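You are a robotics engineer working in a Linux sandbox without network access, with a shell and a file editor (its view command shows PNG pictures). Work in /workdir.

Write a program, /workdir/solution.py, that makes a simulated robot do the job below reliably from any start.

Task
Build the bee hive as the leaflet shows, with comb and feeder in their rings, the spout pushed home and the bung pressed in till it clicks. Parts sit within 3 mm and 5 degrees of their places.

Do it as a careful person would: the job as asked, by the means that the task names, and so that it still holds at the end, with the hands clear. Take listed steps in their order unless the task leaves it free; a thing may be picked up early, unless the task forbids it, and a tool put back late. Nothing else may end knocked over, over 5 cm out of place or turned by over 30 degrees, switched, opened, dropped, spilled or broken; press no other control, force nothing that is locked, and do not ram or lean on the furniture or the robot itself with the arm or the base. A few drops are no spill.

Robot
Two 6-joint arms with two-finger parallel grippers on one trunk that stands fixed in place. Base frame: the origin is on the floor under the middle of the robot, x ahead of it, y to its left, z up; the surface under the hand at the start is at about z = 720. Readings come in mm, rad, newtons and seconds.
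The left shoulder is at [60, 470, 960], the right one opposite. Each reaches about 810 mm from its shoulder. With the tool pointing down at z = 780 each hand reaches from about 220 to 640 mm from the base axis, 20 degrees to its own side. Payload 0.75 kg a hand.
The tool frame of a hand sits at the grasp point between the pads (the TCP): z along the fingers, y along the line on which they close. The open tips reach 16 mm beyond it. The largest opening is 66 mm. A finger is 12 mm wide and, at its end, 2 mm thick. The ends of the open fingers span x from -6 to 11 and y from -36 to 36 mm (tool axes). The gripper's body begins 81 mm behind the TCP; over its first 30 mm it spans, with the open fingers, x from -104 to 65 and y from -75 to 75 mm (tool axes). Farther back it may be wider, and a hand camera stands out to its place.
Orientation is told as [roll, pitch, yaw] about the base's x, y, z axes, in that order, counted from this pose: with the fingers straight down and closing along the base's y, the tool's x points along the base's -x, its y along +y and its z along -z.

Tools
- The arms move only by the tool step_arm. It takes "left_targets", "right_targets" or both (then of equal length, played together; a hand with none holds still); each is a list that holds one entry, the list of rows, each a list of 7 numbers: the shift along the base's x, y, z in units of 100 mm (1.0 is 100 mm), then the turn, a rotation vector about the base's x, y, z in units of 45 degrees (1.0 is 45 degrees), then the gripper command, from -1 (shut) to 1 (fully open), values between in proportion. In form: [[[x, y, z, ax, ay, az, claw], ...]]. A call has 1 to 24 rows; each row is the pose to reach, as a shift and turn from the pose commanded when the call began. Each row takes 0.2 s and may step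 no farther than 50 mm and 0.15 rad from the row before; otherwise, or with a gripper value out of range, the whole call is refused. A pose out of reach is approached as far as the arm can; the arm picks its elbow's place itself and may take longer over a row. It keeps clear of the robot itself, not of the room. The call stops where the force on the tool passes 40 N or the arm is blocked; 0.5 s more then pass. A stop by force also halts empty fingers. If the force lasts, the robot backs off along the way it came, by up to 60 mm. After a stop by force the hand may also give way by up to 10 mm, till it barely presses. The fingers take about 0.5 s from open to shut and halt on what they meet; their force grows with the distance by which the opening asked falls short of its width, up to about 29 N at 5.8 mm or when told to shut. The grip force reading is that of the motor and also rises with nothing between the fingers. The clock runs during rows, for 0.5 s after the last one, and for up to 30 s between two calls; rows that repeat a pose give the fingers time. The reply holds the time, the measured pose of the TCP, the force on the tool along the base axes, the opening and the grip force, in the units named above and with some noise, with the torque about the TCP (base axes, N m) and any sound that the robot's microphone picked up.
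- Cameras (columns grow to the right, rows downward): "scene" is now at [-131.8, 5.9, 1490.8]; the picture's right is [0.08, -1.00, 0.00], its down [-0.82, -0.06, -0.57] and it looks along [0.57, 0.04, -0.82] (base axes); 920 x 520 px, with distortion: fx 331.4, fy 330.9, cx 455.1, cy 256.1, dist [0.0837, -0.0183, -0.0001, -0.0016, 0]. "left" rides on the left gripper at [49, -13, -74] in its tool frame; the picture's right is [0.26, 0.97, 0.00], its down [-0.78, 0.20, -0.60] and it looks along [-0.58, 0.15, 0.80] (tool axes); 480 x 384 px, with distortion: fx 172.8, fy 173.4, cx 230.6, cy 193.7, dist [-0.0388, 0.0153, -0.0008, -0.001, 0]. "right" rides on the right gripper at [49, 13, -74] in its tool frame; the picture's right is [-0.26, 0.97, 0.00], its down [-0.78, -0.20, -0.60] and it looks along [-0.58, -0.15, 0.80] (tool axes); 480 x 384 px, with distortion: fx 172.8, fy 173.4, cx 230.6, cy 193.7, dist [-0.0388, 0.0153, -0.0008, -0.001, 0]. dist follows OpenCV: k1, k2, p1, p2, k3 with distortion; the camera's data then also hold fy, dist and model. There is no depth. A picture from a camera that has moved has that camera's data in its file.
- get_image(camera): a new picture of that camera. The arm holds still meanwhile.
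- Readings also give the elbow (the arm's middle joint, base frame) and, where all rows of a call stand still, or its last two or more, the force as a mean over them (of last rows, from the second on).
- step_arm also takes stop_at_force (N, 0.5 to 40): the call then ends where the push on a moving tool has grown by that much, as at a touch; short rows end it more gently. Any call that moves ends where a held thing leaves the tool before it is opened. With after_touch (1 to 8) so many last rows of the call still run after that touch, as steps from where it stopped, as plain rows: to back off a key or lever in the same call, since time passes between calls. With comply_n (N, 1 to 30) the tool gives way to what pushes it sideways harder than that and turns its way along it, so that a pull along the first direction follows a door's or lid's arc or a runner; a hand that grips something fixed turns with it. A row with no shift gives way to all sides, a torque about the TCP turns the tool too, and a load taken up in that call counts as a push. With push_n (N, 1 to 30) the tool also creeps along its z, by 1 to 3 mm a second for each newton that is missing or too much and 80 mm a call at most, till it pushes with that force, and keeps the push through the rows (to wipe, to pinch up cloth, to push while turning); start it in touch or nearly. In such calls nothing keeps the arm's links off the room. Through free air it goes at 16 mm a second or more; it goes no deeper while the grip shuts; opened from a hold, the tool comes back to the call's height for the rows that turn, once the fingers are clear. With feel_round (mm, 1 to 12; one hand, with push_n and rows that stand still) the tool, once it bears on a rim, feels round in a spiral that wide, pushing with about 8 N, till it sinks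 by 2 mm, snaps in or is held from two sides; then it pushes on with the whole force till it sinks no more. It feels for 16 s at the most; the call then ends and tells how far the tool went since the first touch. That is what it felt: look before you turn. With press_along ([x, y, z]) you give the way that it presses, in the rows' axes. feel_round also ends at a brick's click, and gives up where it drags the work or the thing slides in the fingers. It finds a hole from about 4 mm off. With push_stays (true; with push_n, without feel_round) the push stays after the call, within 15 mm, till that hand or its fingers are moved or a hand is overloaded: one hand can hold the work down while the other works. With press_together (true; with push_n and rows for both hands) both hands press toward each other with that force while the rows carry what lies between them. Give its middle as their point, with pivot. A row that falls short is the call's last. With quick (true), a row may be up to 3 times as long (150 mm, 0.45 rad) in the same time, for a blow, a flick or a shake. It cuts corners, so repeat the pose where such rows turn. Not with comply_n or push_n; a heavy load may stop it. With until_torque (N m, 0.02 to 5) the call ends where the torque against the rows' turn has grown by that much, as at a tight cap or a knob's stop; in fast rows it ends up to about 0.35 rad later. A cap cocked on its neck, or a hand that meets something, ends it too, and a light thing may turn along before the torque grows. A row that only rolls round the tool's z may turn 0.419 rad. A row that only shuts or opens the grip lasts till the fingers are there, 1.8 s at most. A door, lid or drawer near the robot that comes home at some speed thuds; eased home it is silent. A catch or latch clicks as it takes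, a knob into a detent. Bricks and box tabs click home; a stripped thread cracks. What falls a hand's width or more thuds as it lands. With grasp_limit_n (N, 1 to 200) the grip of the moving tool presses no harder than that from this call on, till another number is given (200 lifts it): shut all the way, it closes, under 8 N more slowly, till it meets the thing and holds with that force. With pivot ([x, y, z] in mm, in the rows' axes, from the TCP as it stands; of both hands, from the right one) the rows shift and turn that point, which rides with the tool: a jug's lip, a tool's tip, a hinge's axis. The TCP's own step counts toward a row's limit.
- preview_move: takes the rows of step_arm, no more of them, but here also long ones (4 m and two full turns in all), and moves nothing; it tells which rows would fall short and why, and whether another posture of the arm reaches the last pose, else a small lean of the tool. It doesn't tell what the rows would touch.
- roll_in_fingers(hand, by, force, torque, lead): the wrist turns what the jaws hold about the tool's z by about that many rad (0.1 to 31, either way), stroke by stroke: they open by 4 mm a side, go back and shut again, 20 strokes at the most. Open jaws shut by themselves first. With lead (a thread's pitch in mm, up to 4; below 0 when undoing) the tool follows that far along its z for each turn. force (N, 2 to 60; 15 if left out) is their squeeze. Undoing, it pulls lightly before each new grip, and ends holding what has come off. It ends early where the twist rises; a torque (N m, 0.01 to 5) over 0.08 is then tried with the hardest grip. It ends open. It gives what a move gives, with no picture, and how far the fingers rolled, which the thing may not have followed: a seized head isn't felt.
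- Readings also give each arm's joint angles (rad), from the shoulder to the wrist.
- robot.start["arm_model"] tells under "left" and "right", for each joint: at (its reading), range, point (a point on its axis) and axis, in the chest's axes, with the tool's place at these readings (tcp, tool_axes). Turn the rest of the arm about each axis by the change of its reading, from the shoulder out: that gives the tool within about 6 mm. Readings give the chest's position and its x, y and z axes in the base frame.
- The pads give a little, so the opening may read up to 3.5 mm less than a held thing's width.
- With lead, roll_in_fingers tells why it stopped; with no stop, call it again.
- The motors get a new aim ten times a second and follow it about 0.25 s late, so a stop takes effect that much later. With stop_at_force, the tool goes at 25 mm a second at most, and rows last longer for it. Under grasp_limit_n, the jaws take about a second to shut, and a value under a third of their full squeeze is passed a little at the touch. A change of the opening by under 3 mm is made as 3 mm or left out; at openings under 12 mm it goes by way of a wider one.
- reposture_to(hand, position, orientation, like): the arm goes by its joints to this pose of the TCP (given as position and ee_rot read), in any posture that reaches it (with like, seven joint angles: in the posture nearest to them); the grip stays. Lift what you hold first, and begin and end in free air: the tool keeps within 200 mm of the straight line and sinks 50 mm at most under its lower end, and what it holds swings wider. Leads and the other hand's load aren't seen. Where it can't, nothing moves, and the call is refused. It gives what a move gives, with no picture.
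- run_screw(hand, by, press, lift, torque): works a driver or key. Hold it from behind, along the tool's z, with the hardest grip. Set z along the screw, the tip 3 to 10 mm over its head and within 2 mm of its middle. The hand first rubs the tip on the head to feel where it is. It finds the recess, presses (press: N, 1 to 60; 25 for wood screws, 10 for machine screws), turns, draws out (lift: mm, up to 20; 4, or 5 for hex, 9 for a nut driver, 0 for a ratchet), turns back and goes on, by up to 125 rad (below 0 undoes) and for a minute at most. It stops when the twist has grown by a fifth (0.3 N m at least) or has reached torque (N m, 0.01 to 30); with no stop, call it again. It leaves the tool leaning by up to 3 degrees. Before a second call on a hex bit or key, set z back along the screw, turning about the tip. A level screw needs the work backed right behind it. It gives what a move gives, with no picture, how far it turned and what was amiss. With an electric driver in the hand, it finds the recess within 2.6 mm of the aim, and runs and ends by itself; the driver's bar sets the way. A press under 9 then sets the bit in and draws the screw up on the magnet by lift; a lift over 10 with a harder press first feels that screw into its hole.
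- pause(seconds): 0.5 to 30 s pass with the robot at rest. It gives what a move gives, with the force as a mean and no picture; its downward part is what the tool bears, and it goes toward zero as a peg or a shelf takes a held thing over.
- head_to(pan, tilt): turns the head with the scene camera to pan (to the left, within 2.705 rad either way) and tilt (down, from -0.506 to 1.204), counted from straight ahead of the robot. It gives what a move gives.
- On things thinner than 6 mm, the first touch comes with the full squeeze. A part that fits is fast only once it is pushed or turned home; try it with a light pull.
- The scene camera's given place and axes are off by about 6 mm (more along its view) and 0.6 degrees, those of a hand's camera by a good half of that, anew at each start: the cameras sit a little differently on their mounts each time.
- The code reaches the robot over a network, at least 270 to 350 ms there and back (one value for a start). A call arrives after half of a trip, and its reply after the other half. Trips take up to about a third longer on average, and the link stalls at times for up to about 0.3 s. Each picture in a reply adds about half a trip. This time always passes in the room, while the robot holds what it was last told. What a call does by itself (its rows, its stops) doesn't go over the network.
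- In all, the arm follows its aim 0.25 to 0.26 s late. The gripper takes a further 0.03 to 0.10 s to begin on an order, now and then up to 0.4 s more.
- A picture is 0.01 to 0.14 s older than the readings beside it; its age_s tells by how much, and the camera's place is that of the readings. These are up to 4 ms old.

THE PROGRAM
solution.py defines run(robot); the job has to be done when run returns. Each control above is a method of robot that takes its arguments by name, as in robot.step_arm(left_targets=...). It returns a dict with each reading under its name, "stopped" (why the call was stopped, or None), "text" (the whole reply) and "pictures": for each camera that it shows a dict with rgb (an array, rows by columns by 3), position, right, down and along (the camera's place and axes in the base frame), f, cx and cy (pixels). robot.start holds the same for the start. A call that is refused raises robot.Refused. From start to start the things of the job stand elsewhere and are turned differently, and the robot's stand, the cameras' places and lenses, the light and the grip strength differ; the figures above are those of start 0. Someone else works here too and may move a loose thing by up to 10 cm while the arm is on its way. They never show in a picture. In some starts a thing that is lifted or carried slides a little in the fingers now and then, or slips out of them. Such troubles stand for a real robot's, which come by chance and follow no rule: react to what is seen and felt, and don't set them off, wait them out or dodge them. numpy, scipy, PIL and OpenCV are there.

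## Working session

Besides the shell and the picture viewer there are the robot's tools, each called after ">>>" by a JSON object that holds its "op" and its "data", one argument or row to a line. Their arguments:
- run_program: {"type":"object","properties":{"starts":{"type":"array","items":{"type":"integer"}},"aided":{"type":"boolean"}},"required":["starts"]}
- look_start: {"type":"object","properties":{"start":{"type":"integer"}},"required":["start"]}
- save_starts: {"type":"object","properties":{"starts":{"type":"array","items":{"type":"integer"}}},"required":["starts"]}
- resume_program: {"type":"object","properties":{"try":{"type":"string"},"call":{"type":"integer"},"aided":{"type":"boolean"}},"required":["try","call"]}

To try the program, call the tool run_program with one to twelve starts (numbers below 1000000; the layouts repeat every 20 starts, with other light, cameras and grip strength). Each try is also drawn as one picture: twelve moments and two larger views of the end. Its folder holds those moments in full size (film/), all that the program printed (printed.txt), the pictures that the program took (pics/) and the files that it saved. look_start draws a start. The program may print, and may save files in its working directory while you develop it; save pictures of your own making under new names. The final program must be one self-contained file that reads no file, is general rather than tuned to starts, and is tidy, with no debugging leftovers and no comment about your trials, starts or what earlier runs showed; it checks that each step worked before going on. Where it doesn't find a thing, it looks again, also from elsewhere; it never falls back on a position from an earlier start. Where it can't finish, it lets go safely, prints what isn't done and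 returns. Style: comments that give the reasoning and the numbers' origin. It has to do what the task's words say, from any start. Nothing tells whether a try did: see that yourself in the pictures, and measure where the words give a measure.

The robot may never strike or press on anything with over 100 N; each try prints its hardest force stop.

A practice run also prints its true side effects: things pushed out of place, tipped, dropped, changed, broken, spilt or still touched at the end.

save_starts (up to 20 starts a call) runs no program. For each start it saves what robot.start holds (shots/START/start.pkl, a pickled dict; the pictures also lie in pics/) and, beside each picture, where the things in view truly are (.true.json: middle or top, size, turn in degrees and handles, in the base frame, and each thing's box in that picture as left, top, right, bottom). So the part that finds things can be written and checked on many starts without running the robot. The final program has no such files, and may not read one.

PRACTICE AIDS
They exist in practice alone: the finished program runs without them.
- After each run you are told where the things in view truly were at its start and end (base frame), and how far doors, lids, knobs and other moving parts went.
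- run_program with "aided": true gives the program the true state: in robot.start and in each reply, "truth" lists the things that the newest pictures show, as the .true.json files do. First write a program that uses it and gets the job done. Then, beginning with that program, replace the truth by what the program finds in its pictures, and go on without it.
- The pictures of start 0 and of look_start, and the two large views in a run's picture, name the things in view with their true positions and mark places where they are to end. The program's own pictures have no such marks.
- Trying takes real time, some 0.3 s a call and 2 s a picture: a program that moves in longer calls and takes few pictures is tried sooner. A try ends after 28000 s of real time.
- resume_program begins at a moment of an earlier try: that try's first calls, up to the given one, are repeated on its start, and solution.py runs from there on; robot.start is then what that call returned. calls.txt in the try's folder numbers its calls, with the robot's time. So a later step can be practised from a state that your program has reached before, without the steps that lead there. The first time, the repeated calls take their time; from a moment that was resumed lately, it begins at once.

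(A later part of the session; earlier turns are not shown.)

```bash
cd /workdir/dev; cat > t.py <<'EOF'
from ed import *
sub('g_job.py','''    z = SHAPES[name].edges[:, 2].max() - PEG_H - 17     # by a wall; a peg fits between the pads
    return [turn(Z, wall) @ grasp((0, -PEG_X, z), azimuth, lean)
            for wall in (0, 90, 180, 270) for azimuth in (0, 180) for lean in LEANS], HALF - INNER
''','''    # By a wall; a peg fits between the pads. Leaning far, the hand moves off the next wall.
    z = SHAPES[name].edges[:, 2].max() - PEG_H - 17
    return [turn(Z, wall) @ shift(0, -PEG_X, z) @ turn(Z, azimuth)
            @ grasp((-0.5 * (lean - np.clip(lean, -30, 30)), 0, 0), 0, lean)
            for wall in (0, 90, 180, 270) for azimuth in (0, 180) for lean in LEANS], HALF - INNER
''')
sub('g_job.py',"self.obstacles(side, [name, *ignore])","self.obstacles(side, [name, *ignore, *SIDES])")
sub('g_job.py',"self.obstacles(side, ['floor'])","self.obstacles(side, ['floor', *SIDES])")
sub('g_job.py',"def plan(self, name, ways, goals=(), rise=0, ignore=(), moved=np.eye(4)):","def plan(self, name, ways, goals=(), rise=0, ignore=(), here=None):")
sub('g_job.py',"here, (choices, width) = self.world.pose(name) @ moved, ways","here, (choices, width) = self.world.pose(name) if here is None else here, ways")
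span('g_job.py','    def inspect(self','    def see_hive(','''    def inspect(self, name, side):
        """Looks at a part from near by, at the blue frame from its front or back; tells whether it is there."""
        world, shape = self.world, SHAPES[name]
        for _ in range(4):
            T = world.pose(name)
            azimuths, elevations = range(0, 360, 30), (60, 75, 45)
            if name == 'blue frame':
                azimuths = [heading(T[:3, 0]) + a + b for a in (-90, 90) for b in (-35, 0, 35)]
                elevations = (50, 40)
            # Rolling the wrist from view to view sets its errors apart from the camera's.
            self.views += 1
            roll, twirl = (0, 1.3, -1.3)[self.views % 3], (0.5, -0.5)[self.views % 2]
            q = self.viewpoint(side, apply(T, shape.centre), np.array([130, 165, 210]) + shape.radius,
                               azimuths, elevations,
                               lambda q, _: 0.4 * abs(q[5] - roll) + 0.5 * abs(q[3] - twirl),
                               room=25 + 3 * np.sqrt(world.doubt(None, side)[:3, :3].trace() / 3))
            if q is None:
                return False
            self.travel(side, q, FULL_OPENING)
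            if not self.spot(self.picture(side), name, untwin=True):
                return False
            D = inv(T) @ world.pose(name)
            if norm(D[:3, 3]) < 40 and (name != 'blue frame' or abs(D[0, 0]) > 0.8):
                self.inspected.add(name)
                return True
        return False

    def nearer_side(self, name):
        middle = np.mean(self.world.area(), 0)[1]
        return 'left' if self.world.pose(name)[1, 3] > middle else 'right'

    def inspect_anyhow(self, name):
        side = self.nearer_side(name)
        for side in (side, other_side(side)):
            self.park(other_side(side))
            if self.inspect(name, side):
                return True
        return False

    def wide_views(self):
        """Pictures of the whole table: from the head, then from each hand at two places."""
        for side in SIDES:
            self.park(side)
        yield self.picture('scene')
        low, high = self.world.area()
        for side, share in zip(np.repeat(SIDES, 2), (0.85, 0.6, 0.15, 0.4)):
            self.park(other_side(side))
            target = np.r_[low + (0.5, share) * (high - low), TABLE_Z]
            q = self.viewpoint(side, target, (330, 400), AROUND, (75, 60), lambda *_: 0)
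            if q is not None:
                self.travel(side, q, FULL_OPENING)
                yield self.picture(side)

    def make_sure_of(self, name):
        """Sees a part from near by. If it isn't where it seemed, searches the table for it."""
        world = self.world
        if name in self.inspected or (name in world.local and self.inspect_anyhow(name)):
            return
        world.forget(name)
        for picture in self.wide_views():
            for score, F in world.search(picture, name)[:1]:
                if score > FOUND:
                    self.lay_out(name, F)
                    if world.stand(name) and self.inspect_anyhow(name):
                        return
                    world.forget(name)
        raise Setback(f'the {name} is nowhere to be seen')

    def survey(self):
        """Finds all parts. Seeing each from near by also calibrates the arms."""
        if not all(board in self.world.local for board in BOARDS):
            raise Setback('the two boards are not to be seen')
        for side in SIDES:
            for name in self.loose():
                if name == 'floor' or (self.nearer_side(name) == side and name not in self.inspected):
                    self.inspect(name, side)
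            self.park(side)
        for name in ('floor', *SEATS):
            self.make_sure_of(name)

''')
sub('e_world.py','''    def attach(self, name''','''    def forget(self, name):
        self.local.pop(name, None)
        self.parent.pop(name, None)

    def attach(self, name''')
sub('g_job.py','''    def pick(self, side, name, G):
        world, width = self.world, grasps(name)[1]
''','''    def take_hold(self, side, name, G):
        world, width = self.world, grasps(name)[1]
        self.park(other_side(side))
''')
sub('g_job.py','''        self.source.setdefault(name, world.pose(name))
        world.pinch(name, side, G)
        self.lift(side, 25)
''','''        world.pinch(name, side, G)

    def pick(self, side, name, G):
        self.take_hold(side, name, G)
        self.source.setdefault(name, self.world.pose(name))
        self.lift(side, 25)
''')
sub('g_job.py','''        self.park(other_side(side))
        self.pick(side, name, G)
''','''        self.pick(side, name, G)
''')
sub('g_job.py','''        self.park(watcher)
        self.pick(side, name, G)
''','''        self.pick(side, name, G)
''')
span('g_job.py','    def make_handy(','    # -- the floor','''    def make_handy(self, name, goals, rise):
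        """Plans a part's way to one of the goals. If no grasp serves both ends, it first
        sets the part down elsewhere or, for lack of room for a large one, turns it where it is."""
        with contextlib.suppress(Setback):
            return self.plan(name, grasps(name), goals, rise)
        if SHAPES[name].round:
            places = self.free_places(name, self.world.pose('floor')[None, :3, 3])
        else:
            places = []
            for angle in (90, 180, 270):
                here = self.world.pose(name) @ turn(Z, angle)
                with contextlib.suppress(Setback):
                    self.plan(name, grasps(name), goals, rise, here=here)
                    places.append(here)
        self.relocate(name, places)
        self.make_sure_of(name)
        return self.plan(name, grasps(name), goals, rise)

''')
sub('g_job.py','''    def relocate(self, name, goals):
''','''    def relocate(self, name, goals):
        if not goals:
            raise Setback(f'no better place for the {name}')
''')
sub('g_job.py','''        world.loosen(name, spread(2, 2))
        world.stand(name)

''','''        world.loosen(name, spread(2, 2))
        world.stand(name)
        self.inspected.discard(name)

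''')
sub('g_job.py','''    def free_spots(self, name, keep_off):
        """Footprints on level ground, away from the other parts and these points."""''','''    def free_places(self, name, keep_off):
        """A few poses on level ground near the site, away from the other parts and these points."""''')
sub('g_job.py',"        return [F for _, F in sorted(spots, key=first)]\n","""        return [F @ turn(Z, angle) @ SHAPES[name].rest
                for _, F in sorted(spots, key=first)[:30:6] for angle in AROUND[::2]]
""")
sub('g_job.py','''                goals = [T for F in self.free_spots(name, keep_off)[:30:6] for T in alike(name, F)[::2]]
                self.relocate(name, goals)
''','''                self.relocate(name, self.free_places(name, keep_off))
''')
sub('g_job.py','''            self.lift(side, 40)
            self.inspect('floor', side)
''','''            self.inspected.discard('floor')
            self.lift(side, 40)
            self.inspect('floor', side)
''')
span('g_job.py',"        self.watch(watcher, name, goal, [","        world.slip(name, 1.5)",'''        tools = [goal @ shift(0, 0, z) @ G for z in (0, GUIDE[name], before)]
        self.watch(watcher, name, goal, tools)
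        world.loosen('floor', SLID)
        if not self.see_hive(self.picture(watcher)):
            raise Setback('the hive is not where it was')
        q = inverse(side, world.pose(base) @ seat @ shift(0, 0, before) @ G)
        in_the_way = self.route(side, q) is None
        if in_the_way:
            self.park(watcher)
        self.travel(side, q)
        if in_the_way:
            self.watch(watcher, name, goal, tools)
''')
span('f_rig.py','    def travel(self','        start, load','''    def route(self, side, goal):
        """The lowest way to a posture that keeps clear: up, across and down. Else None."""
        if goal is None:
            return None
''')
sub('f_rig.py','''                return self.drive(side, up[1:] + across + down[1:], hold=1)
        raise Setback(f'no clear way for the {side} arm')
''','''                return up[1:] + across + down[1:]
        return None

    def travel(self, side, goal, opening=None):
        if opening is not None:
            self.asked[side] = opening
        path = self.route(side, goal)
        if path is None:
            raise Setback(f'no clear way for the {side} arm')
        self.drive(side, path, hold=1)
''')
sub('g_job.py','''        for _ in range(4):
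            self.touch(side, 'bung')
            for reach''','''        for _ in range(4):
            if not self.sticks('bung'):
                self.touch(side, 'bung')
            for reach''')
span('g_job.py','    def stack(self, name):','    def draw_spout(','''    def look_over(self, name, sides):
        self.world.loosen('floor', SLID)
        if not any([self.see(side, name) for side in sides]):
            raise Setback(f'the {name} is not to be seen in its place')

    def release(self, side, name):
        self.let_go(side, name, SEATS[name][0], BEFORE[name] + 5)
        self.look_over(name, (side, other_side(side)))

''')
sub('g_job.py','''    def tool_at(self''','''    def sticks(self, name):
        """Whether a push fit may be in its hole, so that a pull would take the hive along."""
        if name not in ('spout', 'bung') or SEATS[name][0] not in self.built:
            return False
        offset = self.to_go(name)
        return abs(offset[2]) < GUIDE[name] + 2 and norm(offset[:2]) < 6

    def seated(self, name):
        """Whether the estimate has a part in its seat. Pegs and rings allow no in-between."""
        offset, degrees = miss(name, self.world.pose(name), self.seat(name))
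        return abs(offset[2]) < 2.5 and norm(offset[:2]) < 4 and degrees < 4.5

    def tool_at(self''')
sub('g_job.py','''        left = world.opening[side] - home
''','''        left = world.opening[side] - home
        if left < -5:
            raise Setback('the spout is not in the entrance')
''')
span('g_job.py','    def confirm(self',None,'''    def confirm(self, name):
        """Takes in that a part sits in its seat, if what was seen allows it."""
        world, (base, seat) = self.world, SEATS[name]
        if not self.seated(name):
            raise Setback(f'the {name} is not seated')
        world.attach(name, base, spread(0, 0))
        seat = nearest(name, world.local[name], seat)

        def measure():
            T, J = world.relative(base, name)
            return twist(inv(T) @ seat), J

        play = 1.2 if name in ('comb', 'feeder') else 0.5
        world.update(measure, spread((play, play, 0.2), (0.2, 0.2, 90 if SHAPES[name].round else 0.5)))
        self.built.append(name)

    def place(self, name):
        self.make_sure_of(name)
        if name == 'spout':
            if not self.sticks(name):
                self.draw_spout()
                side = self.fetch(name)
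                self.start_spout(side)
                self.release(side, name)
            self.push_spout()
        elif name == 'bung':
            if self.sticks(name):
                side, G, _ = self.plan(name, grasps(name))
                self.take_hold(side, name, G)
            else:
                side = self.fetch(name)
            self.press_bung(side)
            self.release(side, name)
        elif not self.seated(name):
            side = self.fetch(name)
            self.lower(side, name)
            self.release(side, name)
            if name == 'blue frame':    # only its entrance tells whether it faces the right way
                self.park(other_side(side))
                self.inspect(name, side)
        self.confirm(name)

    # -- the whole

    def drop(self, name):
        """Takes in that a part has left the fingers: it lies on the hive or on the table below."""
        world = self.world
        world.attach(name, None, spread(6, 4))
        if SEATS[name][0] in ('floor', *self.built) and norm(self.to_go(name)[:2]) < 15:
            world.local[name] = self.seat(name) @ shift(0, 0, GUIDE[name] / 2)
        else:
            F = world.footprint(name)
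            self.lay_out(name, shift(*F[:2, 3], TABLE_Z + BOARD_H / 2) @ turn(Z, heading(F[:3, 0])))

    def free_hands(self):
        """After a setback: puts back what is still held, opens the fingers and draws off."""
        world = self.world
        for side in SIDES:
            name = self.held(side)
            if self.asked[side] > 0:
                continue
            self.take(self.robot.pause(seconds=0.5))
            if name in SEATS and world.opening[side] < grasps(name)[1] - 5:
                self.drop(name)
            elif name in SEATS and not self.sticks(name):
                self.lift(side, 40)
                self.set_down(side, name, self.source[name])
                continue
            elif name:
                world.attach(name, None, spread(2, 2))
            self.grip(side, min(world.opening[side] + 14, FULL_OPENING))
            self.lift(side, 40)
        for name in set(world.parts()) - {*self.built, *BOARDS}:
            if world.parent[name]:
                world.attach(name, None, spread(2, 2))
                self.inspected.discard(name)

    def steps(self):
        """The steps in their order, each with what it is to bring about."""
        return [('finding the parts', self.survey), ('making room', self.clear_site),
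                ('the floor', self.lay_floor)] + [
            (f'the {name}', functools.partial(self.place, name)) for name in SEATS]

    def begin(self):
        self.take(self.robot.head_to(pan=0.0, tilt=0.8))
        for side in SIDES:
            self.world.track(self.picture(side), side)

    def attempt(self, step):
        """Does a step, after a setback from a fresh look; tells whether it got done."""
        for _ in range(ATTEMPTS):
            try:
                self.free_hands()
                self.overview()
                step()
                return True
            except (Setback, self.robot.Refused) as setback:
                print(f'Setback: {setback}')
        return False

    def withdraw(self):
        """Leaves with empty hands, as far as the way is clear."""
        for action in [self.free_hands] + [functools.partial(self.park, side) for side in SIDES]:
            try:
                action()
            except (Setback, self.robot.Refused) as setback:
                print(f'Setback: {setback}')


def run(robot):
    job = Job(robot)
    job.begin()
    steps = job.steps()
    while steps and job.attempt(steps[0][1]):
        steps.pop(0)
    job.withdraw()
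    print('Not done: ' + ', '.join(map(first, steps)) if steps else 'The hive is built.')
''')
sub('g_job.py','FOUND = 0.2 ','ATTEMPTS = 6\nFOUND = 0.2 ')
sub('g_job.py','''        world.attach(name, None, spread(6, 4))
''','''        world.attach(name, None, spread(6, 4))
        self.inspected.discard(name)
''')
sub('g_job.py','''            elif name:
                world.attach(name, None, spread(2, 2))
            self.grip''','''            self.grip''')
sub('dev/wrap.py','''    for i, f in enumerate(_steps(self)):''','''    for i, (nm, f) in enumerate(_steps(self)):''')
sub('dev/wrap.py','out.append(g)','out.append((nm, g))')
sub('dev/mock.py',"for i,step in enumerate(job.steps()):","for i,(_,step) in enumerate(job.steps()):")
sub('dev/mock.py',"job.built.append(nm); continue","job.built.append(nm); continue\n        for n in SEATS:\n            if n not in W: job.inspected.add(n)")
sub('dev/m4.py',"ob=job.obstacles(side,[name,*ignore])","ob=job.obstacles(side,[name,*ignore,*SIDES])")
EOF
python3 t.py; python3 h3.py | head -3; bash mock.sh
```

```text
blue frame
   ['-5', '2', '6', '10', '10', '10', '10', '10', '6', '2', '-5']
   ['-5', '2', '6', '10', '10', '10', '10', '10', '6', '2', '-5']
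0 cpu 20 sim 508 calls 183 pics 100 fee:r10 flo:l10 com:l0 blu:l10 spo:l0 spo:l10 blu:l10 gre:l0 yel:r30 yel:r30 fee:r30 lid:r30 bun:r30
1 cpu 13 sim 374 calls 137 pics 75 bun:r0 flo:r20 com:l20 blu:l0 spo:l0 spo:l10 blu:r10 gre:l20 yel:r10 yel:r0 FAIL 9 no way to grasp the feeder
2 cpu 20 sim 463 calls 167 pics 97 flo:r10 com:l20 blu:l0 spo:l0 spo:l10 blu:r10 gre:l20 yel:r10 yel:r0 fee:r30 lid:r10 bun:r20
3 cpu 23 sim 497 calls 179 pics 100 bun:r0 flo:r20 com:l10 blu:l10 spo:l0 spo:l10 blu:r10 gre:l20 yel:r10 yel:r0 fee:r10 lid:r20 bun:r20
4 cpu 25 sim 501 calls 187 pics 103 fee:r0 bun:r10 flo:r0 com:l20 blu:l0 spo:l0 spo:l10 blu:r0 gre:l20 yel:r0 yel:r10 fee:r0 lid:r0 bun:r0
5 cpu 20 sim 472 calls 169 pics 97 flo:l10 com:l10 blu:l0 spo:l0 spo:l10 blu:l10 gre:l0 yel:r20 yel:r20 fee:r30 lid:r30 bun:r30
6 cpu 20 sim 493 calls 180 pics 100 bun:r0 flo:r20 com:l20 blu:l0 spo:l0 spo:l10 blu:r10 gre:l20 yel:r10 yel:r0 fee:r10 lid:r10 bun:r10
7 cpu 20 sim 489 calls 175 pics 99 flo:r20 flo:r10 com:l20 blu:l20 spo:l0 spo:l10 blu:r10 gre:l20 yel:r10 yel:r0 fee:r10 lid:r10 bun:r20
8 cpu 21 sim 514 calls 190 pics 103 bun:r0 flo:r10 com:l30 blu:l30 spo:l0 spo:l10 blu:r0 gre:l30 yel:r0 yel:r0 fee:r40 fee:r10 lid:r0 bun:r0
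9 cpu 19 sim 508 calls 187 pics 102 fee:r0 flo:r40 flo:r10 com:l20 blu:l0 spo:l0 spo:l10 blu:r20 gre:l20 yel:r0 yel:r10 fee:r20 lid:r20 bun:r20
10 cpu 22 sim 515 calls 188 pics 102 fee:r0 flo:r20 flo:r10 com:l20 blu:l0 spo:l0 spo:l10 blu:r10 gre:l0 yel:r10 yel:r10 fee:r10 lid:r10 bun:r20
11 cpu 18 sim 506 calls 187 pics 102 fee:r0 flo:r30 flo:r0 com:l20 blu:l20 spo:l0 spo:l10 blu:r10 gre:l20 yel:r10 yel:r0 fee:r10 lid:r10 bun:r30
12 cpu 19 sim 494 calls 179 pics 100 fee:r0 flo:r30 com:l30 blu:l30 spo:l0 spo:l10 blu:r0 gre:l30 yel:r0 yel:r0 fee:r0 lid:r0 bun:r10
13 cpu 23 sim 494 calls 179 pics 100 bun:r10 flo:r0 com:l40 blu:l40 spo:l0 spo:l20 blu:r0 gre:l40 yel:r0 yel:r10 fee:r0 lid:r0 bun:r10
14 cpu 19 sim 528 calls 189 pics 103 fee:l0 bun:r20 flo:l20 com:l10 blu:l0 spo:l0 spo:l10 blu:l10 gre:l20 yel:r30 yel:r30 fee:l20 lid:r30 bun:r40
15 cpu 22 sim 495 calls 178 pics 100 bun:r0 flo:r10 com:l20 blu:l20 spo:l0 spo:l10 blu:r10 gre:l20 yel:r10 yel:r10 fee:r10 lid:r10 bun:r20
16 cpu 19 sim 505 calls 176 pics 97 flo:l20 com:l0 blu:l0 spo:l0 spo:l10 blu:l10 gre:l0 yel:r30 yel:r30 fee:r30 lid:r50 bun:l30
17 cpu 21 sim 487 calls 177 pics 100 bun:r0 flo:r10 com:l30 blu:l30 spo:l0 spo:l10 blu:r0 gre:l30 yel:r0 yel:r10 fee:r30 lid:r0 bun:r0
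18 cpu 10 sim 280 calls 103 pics 50 flo:r0 com:l40 blu:l0 blu:l40 spo:l0 spo:l20 blu:r0 gre:r20 FAIL 6 no clear way for the left arm
19 cpu 22 sim 544 calls 201 pics 105 fee:r0 bun:r30 flo:r30 flo:r10 com:l20 blu:l0 spo:l0 spo:l10 blu:r10 gre:l20 yel:r10 yel:r10 fee:r10 lid:r10 bun:r20
```

```bash
cd /workdir/dev; python3 m4.py 18 2>&1 | tail -14 | cut -c1-200;  python3 m4.py 1 2>&1 | tail -24 | cut -c1-220; grep -o '"name": "[^"]*", "centre": [^]]*]' ../shots/1/pics/000_scene.true.json | head -0; python3 -c "
from mock import *
for n,T in layout(1)[1].items(): print(n,T[:3,3],round(heading(T[:3,0])))"
```

```text
blue frame [408.  266.  727.5] 56.0 [(array([ 355., -159.,  747.]), -155)]
18 cpu 11 sim 280 calls 103 pics 50 flo:r0 com:l40 blu:l0 blu:l40 spo:l0 spo:l20 blu:r0 gre:r20 FAIL 6 no clear way for the left arm
feeder [648. -96. 720.] 117.0 [(array([398., -47., 896.]), 117), (array([398., -47., 896.]), 137)]
feeder [648. -96. 720.] 117.0 [(array([343., 130., 728.]), 0), (array([343., 130., 728.]), 40)]
1 cpu 15 sim 374 calls 137 pics 75 bun:r0 flo:r20 com:l20 blu:l0 spo:l0 spo:l10 blu:r10 gre:l20 yel:r10 yel:r0 FAIL 9 no way to grasp the feeder
floor [528.  -39.  719.5] -90
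comb [577. 289. 728.] 177
blue frame [421.  400.  725.5] 111
spout [401.   147.62 739.  ] -46
green frame [513. 139. 728.] 154
first yellow frame [ 540.  -197.   727.5] 88
second yellow frame [ 384.  -314.   727.5] 95
feeder [648. -96. 720.] 117
lid [ 426. -479.  727.] -82
bung [393. -95. 720.] -122
second board [ 488. -315.  720.] -92
first board [468. 221. 720.] -91
```

```bash
cd /workdir/dev; cat > t.py <<'EOF'
from ed import *
sub('a_geom.py','''another attempt may mend."""
''','''another attempt may mend."""


class NoWay(Setback):
    """An arm has no clear way. It has not moved."""
''')
span('g_job.py',"        tools = [goal @ shift","        world.slip(name, 1.5)",'''        tools = [goal @ shift(0, 0, z) @ G for z in (0, GUIDE[name], before)]

        def carry():
            self.travel(side, inverse(side, world.pose(base) @ seat @ shift(0, 0, before) @ G))

        try:    # the hive is best seen before the part hides it
            self.watch(watcher, name, goal, tools)
            carry()
        except NoWay:
            self.park(watcher)
            carry()
            self.watch(watcher, name, goal, tools)
''')
sub('g_job.py','''            raise Setback(f'no view of the place for the {name}')
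        self.travel(side, q, FULL_OPENING)
''','''            raise NoWay(f'no view of the place for the {name}')
        self.travel(side, q, FULL_OPENING)
        world.loosen('floor', SLID)
        if not self.see_hive(self.picture(side)):
            raise Setback('the hive is not where it was')
''')
span('f_rig.py','    def route(self','        start, load','''    def travel(self, side, goal, opening=None):
        """Goes to a posture by the lowest way that keeps clear: up, across and down."""
        if goal is None:
            raise NoWay(f'the {side} arm does not reach so far')
        if opening is not None:
            self.asked[side] = opening
''')
span('f_rig.py','                return up[1:] + across','    def park(','''                return self.drive(side, up[1:] + across + down[1:], hold=1)
        raise NoWay(f'no clear way for the {side} arm')

''')
span('g_job.py',"        return [F @ turn(Z, angle) @ SHAPES","    def clear_site",'''        chosen = []
        for _, F in sorted(spots, key=first):
            if all(norm(F[:3, 3] - other[:3, 3]) > 60 for other in chosen):
                chosen.append(F)
        return [F @ turn(Z, angle) @ SHAPES[name].rest for F in chosen[:6] for angle in AROUND[::2]]

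''')
EOF
python3 t.py; bash mock.sh | cut -c1-200
```

```text
0 cpu 20 sim 514 calls 184 pics 100 fee:l0 flo:l10 com:l0 blu:l10 spo:l0 spo:l10 blu:l10 gre:l0 yel:r30 yel:r30 fee:l10 lid:r30 bun:r30
1 cpu 14 sim 376 calls 137 pics 75 bun:r0 flo:r20 com:l20 blu:l0 spo:l0 spo:l10 blu:r10 gre:l20 yel:r10 yel:r0 FAIL 9 no way to grasp the feeder
2 cpu 18 sim 463 calls 167 pics 97 flo:r10 com:l20 blu:l0 spo:l0 spo:l10 blu:r10 gre:l20 yel:r10 yel:r0 fee:r30 lid:r10 bun:r20
3 cpu 21 sim 496 calls 179 pics 100 bun:r0 flo:r20 com:l10 blu:l10 spo:l0 spo:l10 blu:r10 gre:l20 yel:r10 yel:r0 fee:r10 lid:r20 bun:r20
4 cpu 24 sim 501 calls 187 pics 103 fee:r0 bun:r0 flo:r0 com:l20 blu:l0 spo:l0 spo:l10 blu:r0 gre:l20 yel:r0 yel:r10 fee:r0 lid:r0 bun:r0
5 cpu 17 sim 472 calls 169 pics 97 flo:l10 com:l10 blu:l0 spo:l0 spo:l10 blu:l10 gre:l0 yel:r20 yel:r20 fee:r30 lid:r30 bun:r30
6 cpu 20 sim 496 calls 181 pics 100 bun:r0 flo:r20 com:l20 blu:l0 spo:l0 spo:l10 blu:r10 gre:l20 yel:r10 yel:r0 fee:r10 lid:r10 bun:r10
7 cpu 19 sim 489 calls 175 pics 99 flo:r20 flo:r10 com:l20 blu:l20 spo:l0 spo:l10 blu:r10 gre:l20 yel:r10 yel:r0 fee:r10 lid:r10 bun:r20
8 cpu 21 sim 518 calls 192 pics 103 bun:r0 flo:r10 com:l30 blu:l30 spo:l0 spo:l10 blu:r0 gre:l30 yel:r0 yel:r0 fee:r40 fee:r0 lid:r0 bun:r0
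9 cpu 18 sim 509 calls 188 pics 102 fee:r0 flo:r40 flo:r10 com:l20 blu:l0 spo:l0 spo:l10 blu:r20 gre:l20 yel:r0 yel:r10 fee:r20 lid:r20 bun:r20
10 cpu 21 sim 516 calls 188 pics 102 fee:r0 flo:r20 flo:r10 com:l20 blu:l0 spo:l0 spo:l10 blu:r10 gre:l0 yel:r10 yel:r10 fee:r10 lid:r10 bun:r20
11 cpu 17 sim 501 calls 186 pics 102 fee:r0 flo:r30 flo:r0 com:l20 blu:l20 spo:l0 spo:l10 blu:r10 gre:l20 yel:r10 yel:r0 fee:r10 lid:r10 bun:r30
12 cpu 17 sim 494 calls 179 pics 100 fee:r0 flo:r30 com:l30 blu:l30 spo:l0 spo:l10 blu:r0 gre:l30 yel:r0 yel:r0 fee:r0 lid:r0 bun:r10
13 cpu 20 sim 492 calls 179 pics 100 bun:r0 flo:r0 com:l40 blu:l40 spo:l0 spo:l20 blu:r0 gre:l40 yel:r0 yel:r10 fee:r0 lid:r0 bun:r0
14 cpu 17 sim 530 calls 190 pics 103 fee:l0 bun:r20 flo:l20 com:l10 blu:l0 spo:l0 spo:l10 blu:l10 gre:l20 yel:r30 yel:r30 fee:l20 lid:r30 bun:r40
15 cpu 20 sim 492 calls 178 pics 100 bun:r0 flo:r10 com:l20 blu:l20 spo:l0 spo:l10 blu:r10 gre:l20 yel:r10 yel:r10 fee:r10 lid:r10 bun:r20
16 cpu 19 sim 505 calls 176 pics 98 flo:l20 com:l0 blu:l0 spo:l0 spo:l10 blu:l10 gre:l0 yel:r30 yel:r30 fee:r30 lid:r50 bun:l30
17 cpu 21 sim 487 calls 177 pics 100 bun:r0 flo:r10 com:l30 blu:l30 spo:l0 spo:l10 blu:r0 gre:l30 yel:r0 yel:r10 fee:r30 lid:r0 bun:r0
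18 cpu 19 sim 512 calls 186 pics 100 flo:r0 com:l40 blu:l0 blu:l40 spo:l0 spo:l20 blu:r0 gre:r20 yel:r0 yel:r0 fee:r10 lid:r0 bun:r20
19 cpu 21 sim 548 calls 203 pics 105 fee:r0 bun:r30 flo:r30 flo:r10 com:l20 blu:l0 spo:l0 spo:l10 blu:r10 gre:l20 yel:r10 yel:r10 fee:r10 lid:r10 bun:r20
```

```bash
cd /workdir/dev; python3 - <<'EOF'
from lib import *
here=shift(648,-96,720)@turn(Z,117)
for side in SIDES:
  for i,G in enumerate(grasps('feeder')[0]):
    T=here@G; take=[inverse(side,T@shift(0,0,-b)) for b in (0,25,55)]
    if take[0] is not None and take[0][2]>.5: print(side,i,T[:3,2],take[0],[round(strain(q),2) for q in take])
EOF
```

```text
right 42 [ 0.64 -0.03 -0.77] [ 0.7   1.29  0.58 -0.64  0.83 -2.06] [inf, inf, np.float64(0.28)]
right 43 [ 0.76 -0.04 -0.64] [ 0.73  1.24  0.78 -1.01  0.69 -1.69] [inf, inf, np.float64(0.28)]
right 52 [ 0.48  0.15 -0.87] [ 0.61  1.27  0.55 -0.21  0.83 -2.72] [inf, inf, np.float64(0.39)]
right 53 [ 0.61  0.19 -0.77] [ 0.63  1.15  0.88 -0.47  0.49 -2.46] [inf, np.float64(0.42), np.float64(0.44)]
right 54 [ 0.73  0.22 -0.64] [ 0.65  1.11  1.06 -1.12  0.29 -1.8 ] [inf, np.float64(0.67), np.float64(0.71)]
right 63 [ 0.4   0.3  -0.87] [0.55 1.23 0.62 0.07 0.76 3.01] [inf, inf, inf]
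right 64 [ 0.51  0.39 -0.77] [0.55 1.12 0.94 0.17 0.39 2.91] [inf, np.float64(0.59), np.float64(0.61)]
right 65 [ 0.61  0.46 -0.64] [0.54 1.09 1.11 0.82 0.11 2.26] [inf, inf, inf]
right 75 [ 0.35  0.54 -0.77] [0.47 1.19 0.79 0.59 0.62 2.22] [inf, np.float64(0.27), np.float64(0.28)]
right 76 [ 0.42  0.64 -0.64] [0.45 1.15 0.97 1.09 0.47 1.72] [inf, np.float64(0.45), np.float64(0.47)]
right 132 [ 0.76 -0.04 -0.64] [ 0.73  1.24  0.76 -0.98  0.7   1.42] [inf, inf, np.float64(0.28)]
right 133 [ 0.64 -0.03 -0.77] [ 0.69  1.31  0.52 -0.62  0.86  1.05] [inf, inf, np.float64(0.24)]
right 143 [ 0.73  0.22 -0.64] [ 0.64  1.11  1.04 -1.06  0.3   1.27] [inf, np.float64(0.62), np.float64(0.7)]
right 144 [ 0.61  0.19 -0.77] [ 0.63  1.16  0.84 -0.44  0.51  0.65] [inf, np.float64(0.18), np.float64(0.22)]
right 154 [ 0.61  0.46 -0.64] [ 0.54  1.09  1.09  0.69  0.12 -0.76] [inf, inf, inf]
right 155 [ 0.51  0.39 -0.77] [ 0.55  1.13  0.9   0.15  0.42 -0.22] [inf, np.float64(0.23), np.float64(0.27)]
right 156 [ 0.4   0.3  -0.87] [ 0.55  1.27  0.54  0.06  0.81 -0.12] [inf, inf, np.float64(0.1)]
right 165 [ 0.42  0.64 -0.64] [ 0.45  1.15  0.94  1.06  0.47 -1.38] [inf, np.float64(0.42), np.float64(0.47)]
right 166 [ 0.35  0.54 -0.77] [ 0.47  1.2   0.75  0.57  0.64 -0.89] [inf, np.float64(0.17), np.float64(0.12)]
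```

```bash
cd /workdir/dev; cat > t.py <<'EOF'
from ed import *
span('f_rig.py',"    if q is None or q[2] < 0.62","def raised",'''    if q is None or q[2] < 0.62 or q[4] < 0.25:
        return np.inf
    margin = np.minimum(q - JOINT_RANGE[0], JOINT_RANGE[1] - q).min()
    if margin < 0.06:
        return np.inf
    return (2 * max(0, 0.95 - q[2]) + max(0, 0.6 - q[4]) + max(0, q[4] - 1.8)
            + 10 * max(0, 0.16 - margin) + 0.15 * q[3] ** 2 + 0.04 * q[5] ** 2)


''')
EOF
python3 t.py; python3 mock.py 1 16 | cut -c1-200; python3 mk.py
```

```text
1 cpu 21 sim 522 calls 193 pics 103 bun:r0 flo:r20 com:l20 blu:l0 spo:l0 spo:l10 blu:r10 gre:l20 yel:r10 yel:r0 fee:r40 fee:l30 lid:r10 bun:r10
16 cpu 18 sim 505 calls 176 pics 98 flo:l20 com:l0 blu:l0 spo:l0 spo:l10 blu:l10 gre:l0 yel:r30 yel:r30 fee:r30 lid:r50 bun:l30
```

>>> {"op": "run_program", "data": {
  "starts": [21,33,45,56],
  "aided": true
}}

```text
start 21: the program ran to its end; ended at 1013 s after 509 calls; force stops 0; side effects: none; picture: runs/022_start21/film.png
truly, at the start (base frame, mm): hive floor middle [513.0, -39.0, 738.0], turned -90.0 degrees; wax comb middle [577.0, 289.0, 744.0], turned 177.0 degrees; blue brood frame middle [421.0, 400.0, 761.0], turned 111.0 degrees; entrance spout middle [379.0, 148.0, 739.0], turned -91.0 degrees; green riser frame middle [513.0, 139.0, 756.0], turned 154.0 degrees; yellow honey frame middle [540.0, -197.0, 753.0], turned 88.0 degrees; yellow honey frame middle [384.0, -314.0, 753.0], turned 95.0 degrees; orange feeder middle [648.0, -96.0, 734.0], turned 117.0 degrees; hive lid middle [426.0, -479.0, 743.0], turned -82.0 degrees; cork bung middle [393.0, -95.0, 734.0], turned -122.0 degrees; brood board middle [468.0, 221.0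, 735.0], turned -91.0 degrees; honey board middle [488.0, -315.0, 735.0], turned -92.0 degrees
truly, at the end (base frame, mm): hive floor middle [399.0, -43.0, 738.0], turned -149.0 degrees; blue brood frame middle [406.0, -56.0, 781.0], turned -149.0 degrees; entrance spout middle [371.0, 2.0, 768.0], turned -149.0 degrees; green riser frame middle [406.0, -57.0, 834.0], turned -148.0 degrees; yellow honey frame middle [406.0, -57.0, 876.0], turned 32.0 degrees; yellow honey frame middle [406.0, -56.0, 916.0], turned -148.0 degrees; hive lid middle [407.0, -56.0, 947.0], turned 32.0 degrees; cork bung middle [407.0, -56.0, 949.0], turned -81.0 degrees; corn mill crank middle [510.0, -729.0, 905.0], turned to -0.0 degrees (shut 0.0, open 360.0); honey board middle [488.0, -315.0, 735.0], turned -92.0 degrees
truly, parts that move: corn mill crank turns from 0 (shut) to 360 (open) degrees: -0 at the start, -0 to -0 on the way, -0 at the end
Setback: the spout does not find the entrance
Setback: the spout does not find the entrance
The hive is built.
real 1070 s, cpu 91 s, calls 509 | [507]   miss bung [-0.3 -0.8 -1.1] 1.25

start 33: the program ran to its end; ended at 718 s after 331 calls; force stops 0; side effects: none; picture: runs/022_start33/film.png
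truly, at the start (base frame, mm): hive floor middle [413.0, -176.0, 738.0], turned 90.0 degrees; wax comb middle [523.0, 247.0, 744.0], turned -92.0 degrees; blue brood frame middle [341.0, 245.0, 763.0], turned -70.0 degrees; entrance spout middle [364.0, 49.0, 739.0], turned -88.0 degrees; green riser frame middle [526.0, 50.0, 756.0], turned -88.0 degrees; yellow honey frame middle [494.0, -349.0, 753.0], turned -84.0 degrees; yellow honey frame middle [351.0, -580.0, 753.0], turned 119.0 degrees; orange feeder middle [389.0, -382.0, 742.0], turned -119.0 degrees; hive lid middle [511.0, -508.0, 744.0], turned -84.0 degrees; cork bung middle [297.0, -143.0, 734.0], turned 76.0 degrees; brood board middle [449.0, 127.0, 735.0], turned -88.0 degrees; honey board middle [428.0, -436.0, 735.0], turned -84.0 degrees; corn mill crank middle [460.0, -829.0, 905.0], turned to -0.0 degrees (shut 0.0, open 360.0); bee hive leaflet middle [760.0, -133.0, 853.0], turned -99.0 degrees
truly, at the end (base frame, mm): hive floor middle [352.0, -139.0, 738.0], turned -149.0 degrees; blue brood frame middle [360.0, -152.0, 781.0], turned -148.0 degrees; entrance spout middle [324.0, -93.0, 767.0], turned -150.0 degrees; green riser frame middle [360.0, -152.0, 834.0], turned -148.0 degrees; yellow honey frame middle [360.0, -152.0, 916.0], turned 32.0 degrees; yellow honey frame middle [359.0, -152.0, 876.0], turned -148.0 degrees; hive lid middle [360.0, -152.0, 947.0], turned 32.0 degrees; cork bung middle [360.0, -152.0, 949.0], turned 55.0 degrees; honey board middle [428.0, -436.0, 735.0], turned -84.0 degrees; corn mill crank middle [460.0, -829.0, 905.0], turned to -0.0 degrees (shut 0.0, open 360.0)
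truly, parts that move: corn mill crank turns from 0 (shut) to 360 (open) degrees: -0 at the start, -0 to -0 on the way, -0 at the end
The hive is built.
real 780 s, cpu 70 s, calls 331 | [329]   miss bung [-0.  -0.1 -1.1] 0.85

start 45: the program ran to its end; ended at 321 s after 140 calls; force stops 0; side effects: none; picture: runs/022_start45/film.png
truly, at the start (base frame, mm): hive floor middle [498.0, 43.0, 738.0], turned 75.0 degrees; wax comb middle [595.0, 417.0, 744.0], turned -156.0 degrees; blue brood frame middle [400.0, 468.0, 762.0], turned -135.0 degrees; entrance spout middle [401.0, 228.0, 739.0], turned -87.0 degrees; green riser frame middle [538.0, 264.0, 756.0], turned 149.0 degrees; yellow honey frame middle [527.0, -134.0, 753.0], turned 161.0 degrees; yellow honey frame middle [375.0, -378.0, 753.0], turned 118.0 degrees; orange feeder middle [352.0, -78.0, 742.0], turned 75.0 degrees; hive lid middle [563.0, -319.0, 744.0], turned 75.0 degrees; cork bung middle [342.0, -177.0, 742.0], turned 103.0 degrees; brood board middle [484.0, 308.0, 735.0], turned -87.0 degrees; honey board middle [493.0, -222.0, 735.0], turned -90.0 degrees
truly, at the end (base frame, mm): hive floor middle [402.0, 56.0, 738.0], turned -149.0 degrees; wax comb middle [410.0, 42.0, 762.0], turned 144.0 degrees; blue brood frame middle [410.0, 43.0, 781.0], turned -149.0 degrees; entrance spout middle [393.0, 228.0, 739.0], turned -86.0 degrees; green riser frame middle [538.0, 265.0, 756.0], turned 149.0 degrees; yellow honey frame middle [527.0, -134.0, 753.0], turned 161.0 degrees; yellow honey frame middle [375.0, -378.0, 753.0], turned 118.0 degrees; orange feeder middle [352.0, -78.0, 742.0], turned 75.0 degrees; hive lid middle [563.0, -319.0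, 744.0], turned 75.0 degrees; cork bung middle [342.0, -177.0, 742.0], turned 103.0 degrees; corn mill crank middle [510.0, -629.0, 905.0], turned to -0.0 degrees (shut 0.0, open 360.0); brood board middle [484.0, 309.0, 735.0], turned -87.0 degrees
truly, parts that move: corn mill crank turns from 0 (shut) to 360 (open) degrees: -0 at the start, -0 to -0 on the way, -0 at the end
Setback: the fingers missed the spout
Setback: no way to grasp the spout
Setback: no way to grasp the spout
Setback: no way to grasp the spout
Setback: no way to grasp the spout
Setback: no way to grasp the spout
Not done: the spout, the green frame, the first yellow frame, the second yellow frame, the feeder, the lid, the bung
real 306 s, cpu 47 s, calls 140 | [140] SETBACK no way to grasp the spout

start 56: the program ran to its end; ended at 955 s after 424 calls; force stops 0; side effects: none; picture: runs/022_start56/film.png
truly, at the start (base frame, mm): hive floor middle [542.0, 76.0, 738.0], turned -97.0 degrees; wax comb middle [585.0, 377.0, 744.0], turned 110.0 degrees; blue brood frame middle [463.0, 426.0, 763.0], turned 6.0 degrees; entrance spout middle [382.0, 264.0, 739.0], turned -95.0 degrees; green riser frame middle [497.0, 267.0, 756.0], turned 84.0 degrees; yellow honey frame middle [563.0, -100.0, 753.0], turned 157.0 degrees; yellow honey frame middle [390.0, -316.0, 753.0], turned -94.0 degrees; orange feeder middle [415.0, -164.0, 742.0], turned 168.0 degrees; hive lid middle [589.0, -348.0, 742.0], turned -168.0 degrees; cork bung middle [306.0, -128.0, 734.0], turned -55.0 degrees; honey board middle [505.0, -175.0, 735.0], turned -92.0 degrees; brood board middle [475.0, 331.0, 735.0], turned -95.0 degrees
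truly, at the end (base frame, mm): hive floor middle [403.0, 95.0, 738.0], turned -134.0 degrees; blue brood frame middle [413.0, 84.0, 781.0], turned -134.0 degrees; entrance spout middle [364.0, 131.0, 768.0], turned -134.0 degrees; green riser frame middle [414.0, 84.0, 834.0], turned 46.0 degrees; yellow honey frame middle [414.0, 85.0, 876.0], turned -134.0 degrees; yellow honey frame middle [414.0, 85.0, 916.0], turned -134.0 degrees; hive lid middle [414.0, 86.0, 947.0], turned -134.0 degrees; cork bung middle [413.0, 86.0, 951.0], turned -25.0 degrees; corn mill crank middle [510.0, -629.0, 905.0], turned to -0.0 degrees (shut 0.0, open 360.0); brood board middle [474.0, 333.0, 735.0], turned -96.0 degrees
truly, parts that move: corn mill crank turns from 0 (shut) to 360 (open) degrees: -0 at the start, -0 to -0 on the way, -0 at the end
Setback: the comb is not seated
Setback: the second yellow frame is not to be seen in the hand
Setback: the right arm stopped in row 7 (right hand): the held thing left the tool; the commanded pose is now the measured one
Setback: the bung is not seated
The hive is built.
real 1131 s, cpu 78 s, calls 424 | [423]   miss bung [ 0.3 -0.  -0.4] 3.14
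```

```bash
cd /workdir; ls runs | tail -5; cat > dev/n.sh <<'EOF'
#!/bin/bash
# n.sh RUN [a b] [all]: notes without the successful tracks
f=$(ls -d /workdir/runs/$1*)/notes.txt
if [ "$4" = all ]; then grep -v " scene " $f; else grep -v "track scene" $f | grep -v "track.* ok " | grep -v "settle.*True" | grep -v "FAIL met 0.00"; fi | awk -F'[][]' -v a=${2:-0} -v b=${3:-9999} '$2>=a && $2<=b' | sed 's/ r \[0. 0. 0.\] \[0. 0. 0.\]//' | cut -c1-150
EOF
chmod +x dev/n.sh; dev/n.sh 022_start21 100 330 | head -90
```

```text
021_start7
022_start21
022_start33
022_start45
022_start56
[103]   to_go blue frame [-0.4  2.2 10.9]
[104]   to_go blue frame [ 1.  -1.3  3.1]
[106]   to_go blue frame [-0.1  1.1  1.2]
[107] grip left (30.0,) 29.50 0.00
[110]   track right floor FAIL met 0.24 sc 0.03 sh 0.19 chi -1
[113]   miss blue frame [ 0.  -0.5  0.2] 0.78
[115]   search scene spout [(0.38, [378.0, 150.0]), (0.38, [378.0, 151.0])]
[115] === step 5 ('spout',) t=268 cpu=36
[115]   to_go spout [-31.6  92.8 123. ]
[115] plan spout left G [17.  0. 27.] z [-1.  0. -0.] goal [396. 150. 739.]
[122] grip left (0, 10) 20.60 8.50
[124] grip left (34,) 33.60 0.10
[125] plan spout left G [ 9.  0. 35.] z [-0.98  0.   -0.17] goal [378.  -2. 770.]
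[133]   settle left False [ 1.1 -1.2  0. ]
[134] grip left (0, 200) 20.50 31.80
[145]   settle left False [ 0.3 -1.  -0.4]
[148]   to_go spout [-0.5  0.9 19.5]
[153]   to_go spout [-0.2  0.8 18.5]
[159]   to_go spout [-0.5 -0.2 20.3]
[164]   settle left False [0.5 0.9 0. ]
[167]   to_go spout [-0.6 -1.8 22.4]
[172]   settle left False [ 0.7 -1.5 -0.4]
[175]   to_go spout [-3.6 -0.  19.7]
[180]   settle left False [ 0.4 -0.3  0. ]
[183]   to_go spout [-1.8  1.4 18.1]
[188]   settle left False [-1.   0.4  0.4]
[191]   to_go spout [ 0.3 -1.  19.7]
[191] SETBACK the spout does not find the entrance
[192]   to_go spout [ 0.5 -1.1 19.8]
[198] grip left (34,) 33.50 0.10
[202]   search scene spout [(0.4, [362.0, 150.0]), (0.4, [362.0, 151.0])]
[202] === step 5 ('spout',) t=417 cpu=46
[204]   to_go spout [-31.  82. 137.]
[204] plan spout left G [ 9.  0. 35.] z [-0.98  0.   -0.17] goal [380. -11. 769.]
[210] grip left (0, 200) 20.50 30.60
[223]   to_go spout [-1.  -1.2 19.8]
[228]   settle left False [ 1.2 -1.8  1.1]
[231]   to_go spout [-2.2 -0.2 20.7]
[236]   settle left False [-0.2  0.7 -0.1]
[239]   to_go spout [-2.2  0.2 20.6]
[246]   to_go spout [-0.8  0.3 18.5]
[251]   settle left False [-1.4  0.8 -1.1]
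[254]   to_go spout [-2.5  0.2 19.2]
[261]   to_go spout [-2.5  0.8 19.6]
[266]   settle left False [-0.7 -1.4  0.2]
[269]   to_go spout [-1.2 -1.1 18.7]
[269] SETBACK the spout does not find the entrance
[270]   to_go spout [-0.9 -1.3 18.9]
[276] grip left (34,) 34.40 0.10
[280]   search scene spout [(0.4, [362.0, 150.0]), (0.39, [359.0, 150.0])]
[280] === step 5 ('spout',) t=553 cpu=56
[282]   to_go spout [-31.   82.9 142. ]
[282] plan spout left G [ 9.  0. 35.] z [-0.98  0.   -0.17] goal [382. -17. 769.]
[287] grip left (0, 200) 20.30 30.80
[300]   to_go spout [-0.5  1.  20.8]
[306]   to_go spout [-1.6 -0.9 18.6]
[313]   to_go spout [-0.6  0.3 13.9]
[316] grip left (34,) 34.20 0.00
[319]   to_go spout [-1.7 -0.1 12.9]
[319] plan blue frame right G [ -2. -74.  31.] z [-0.17  0.   -0.98] goal [406. -57. 746.]
[325] grip right (0,) 45.20 31.00
[327] grip right (0,) 45.20 31.30
[328] grip right (57.2,) 57.20 0.10
[330]   miss spout [-0.2 -0.3  0.9] 1.01
```

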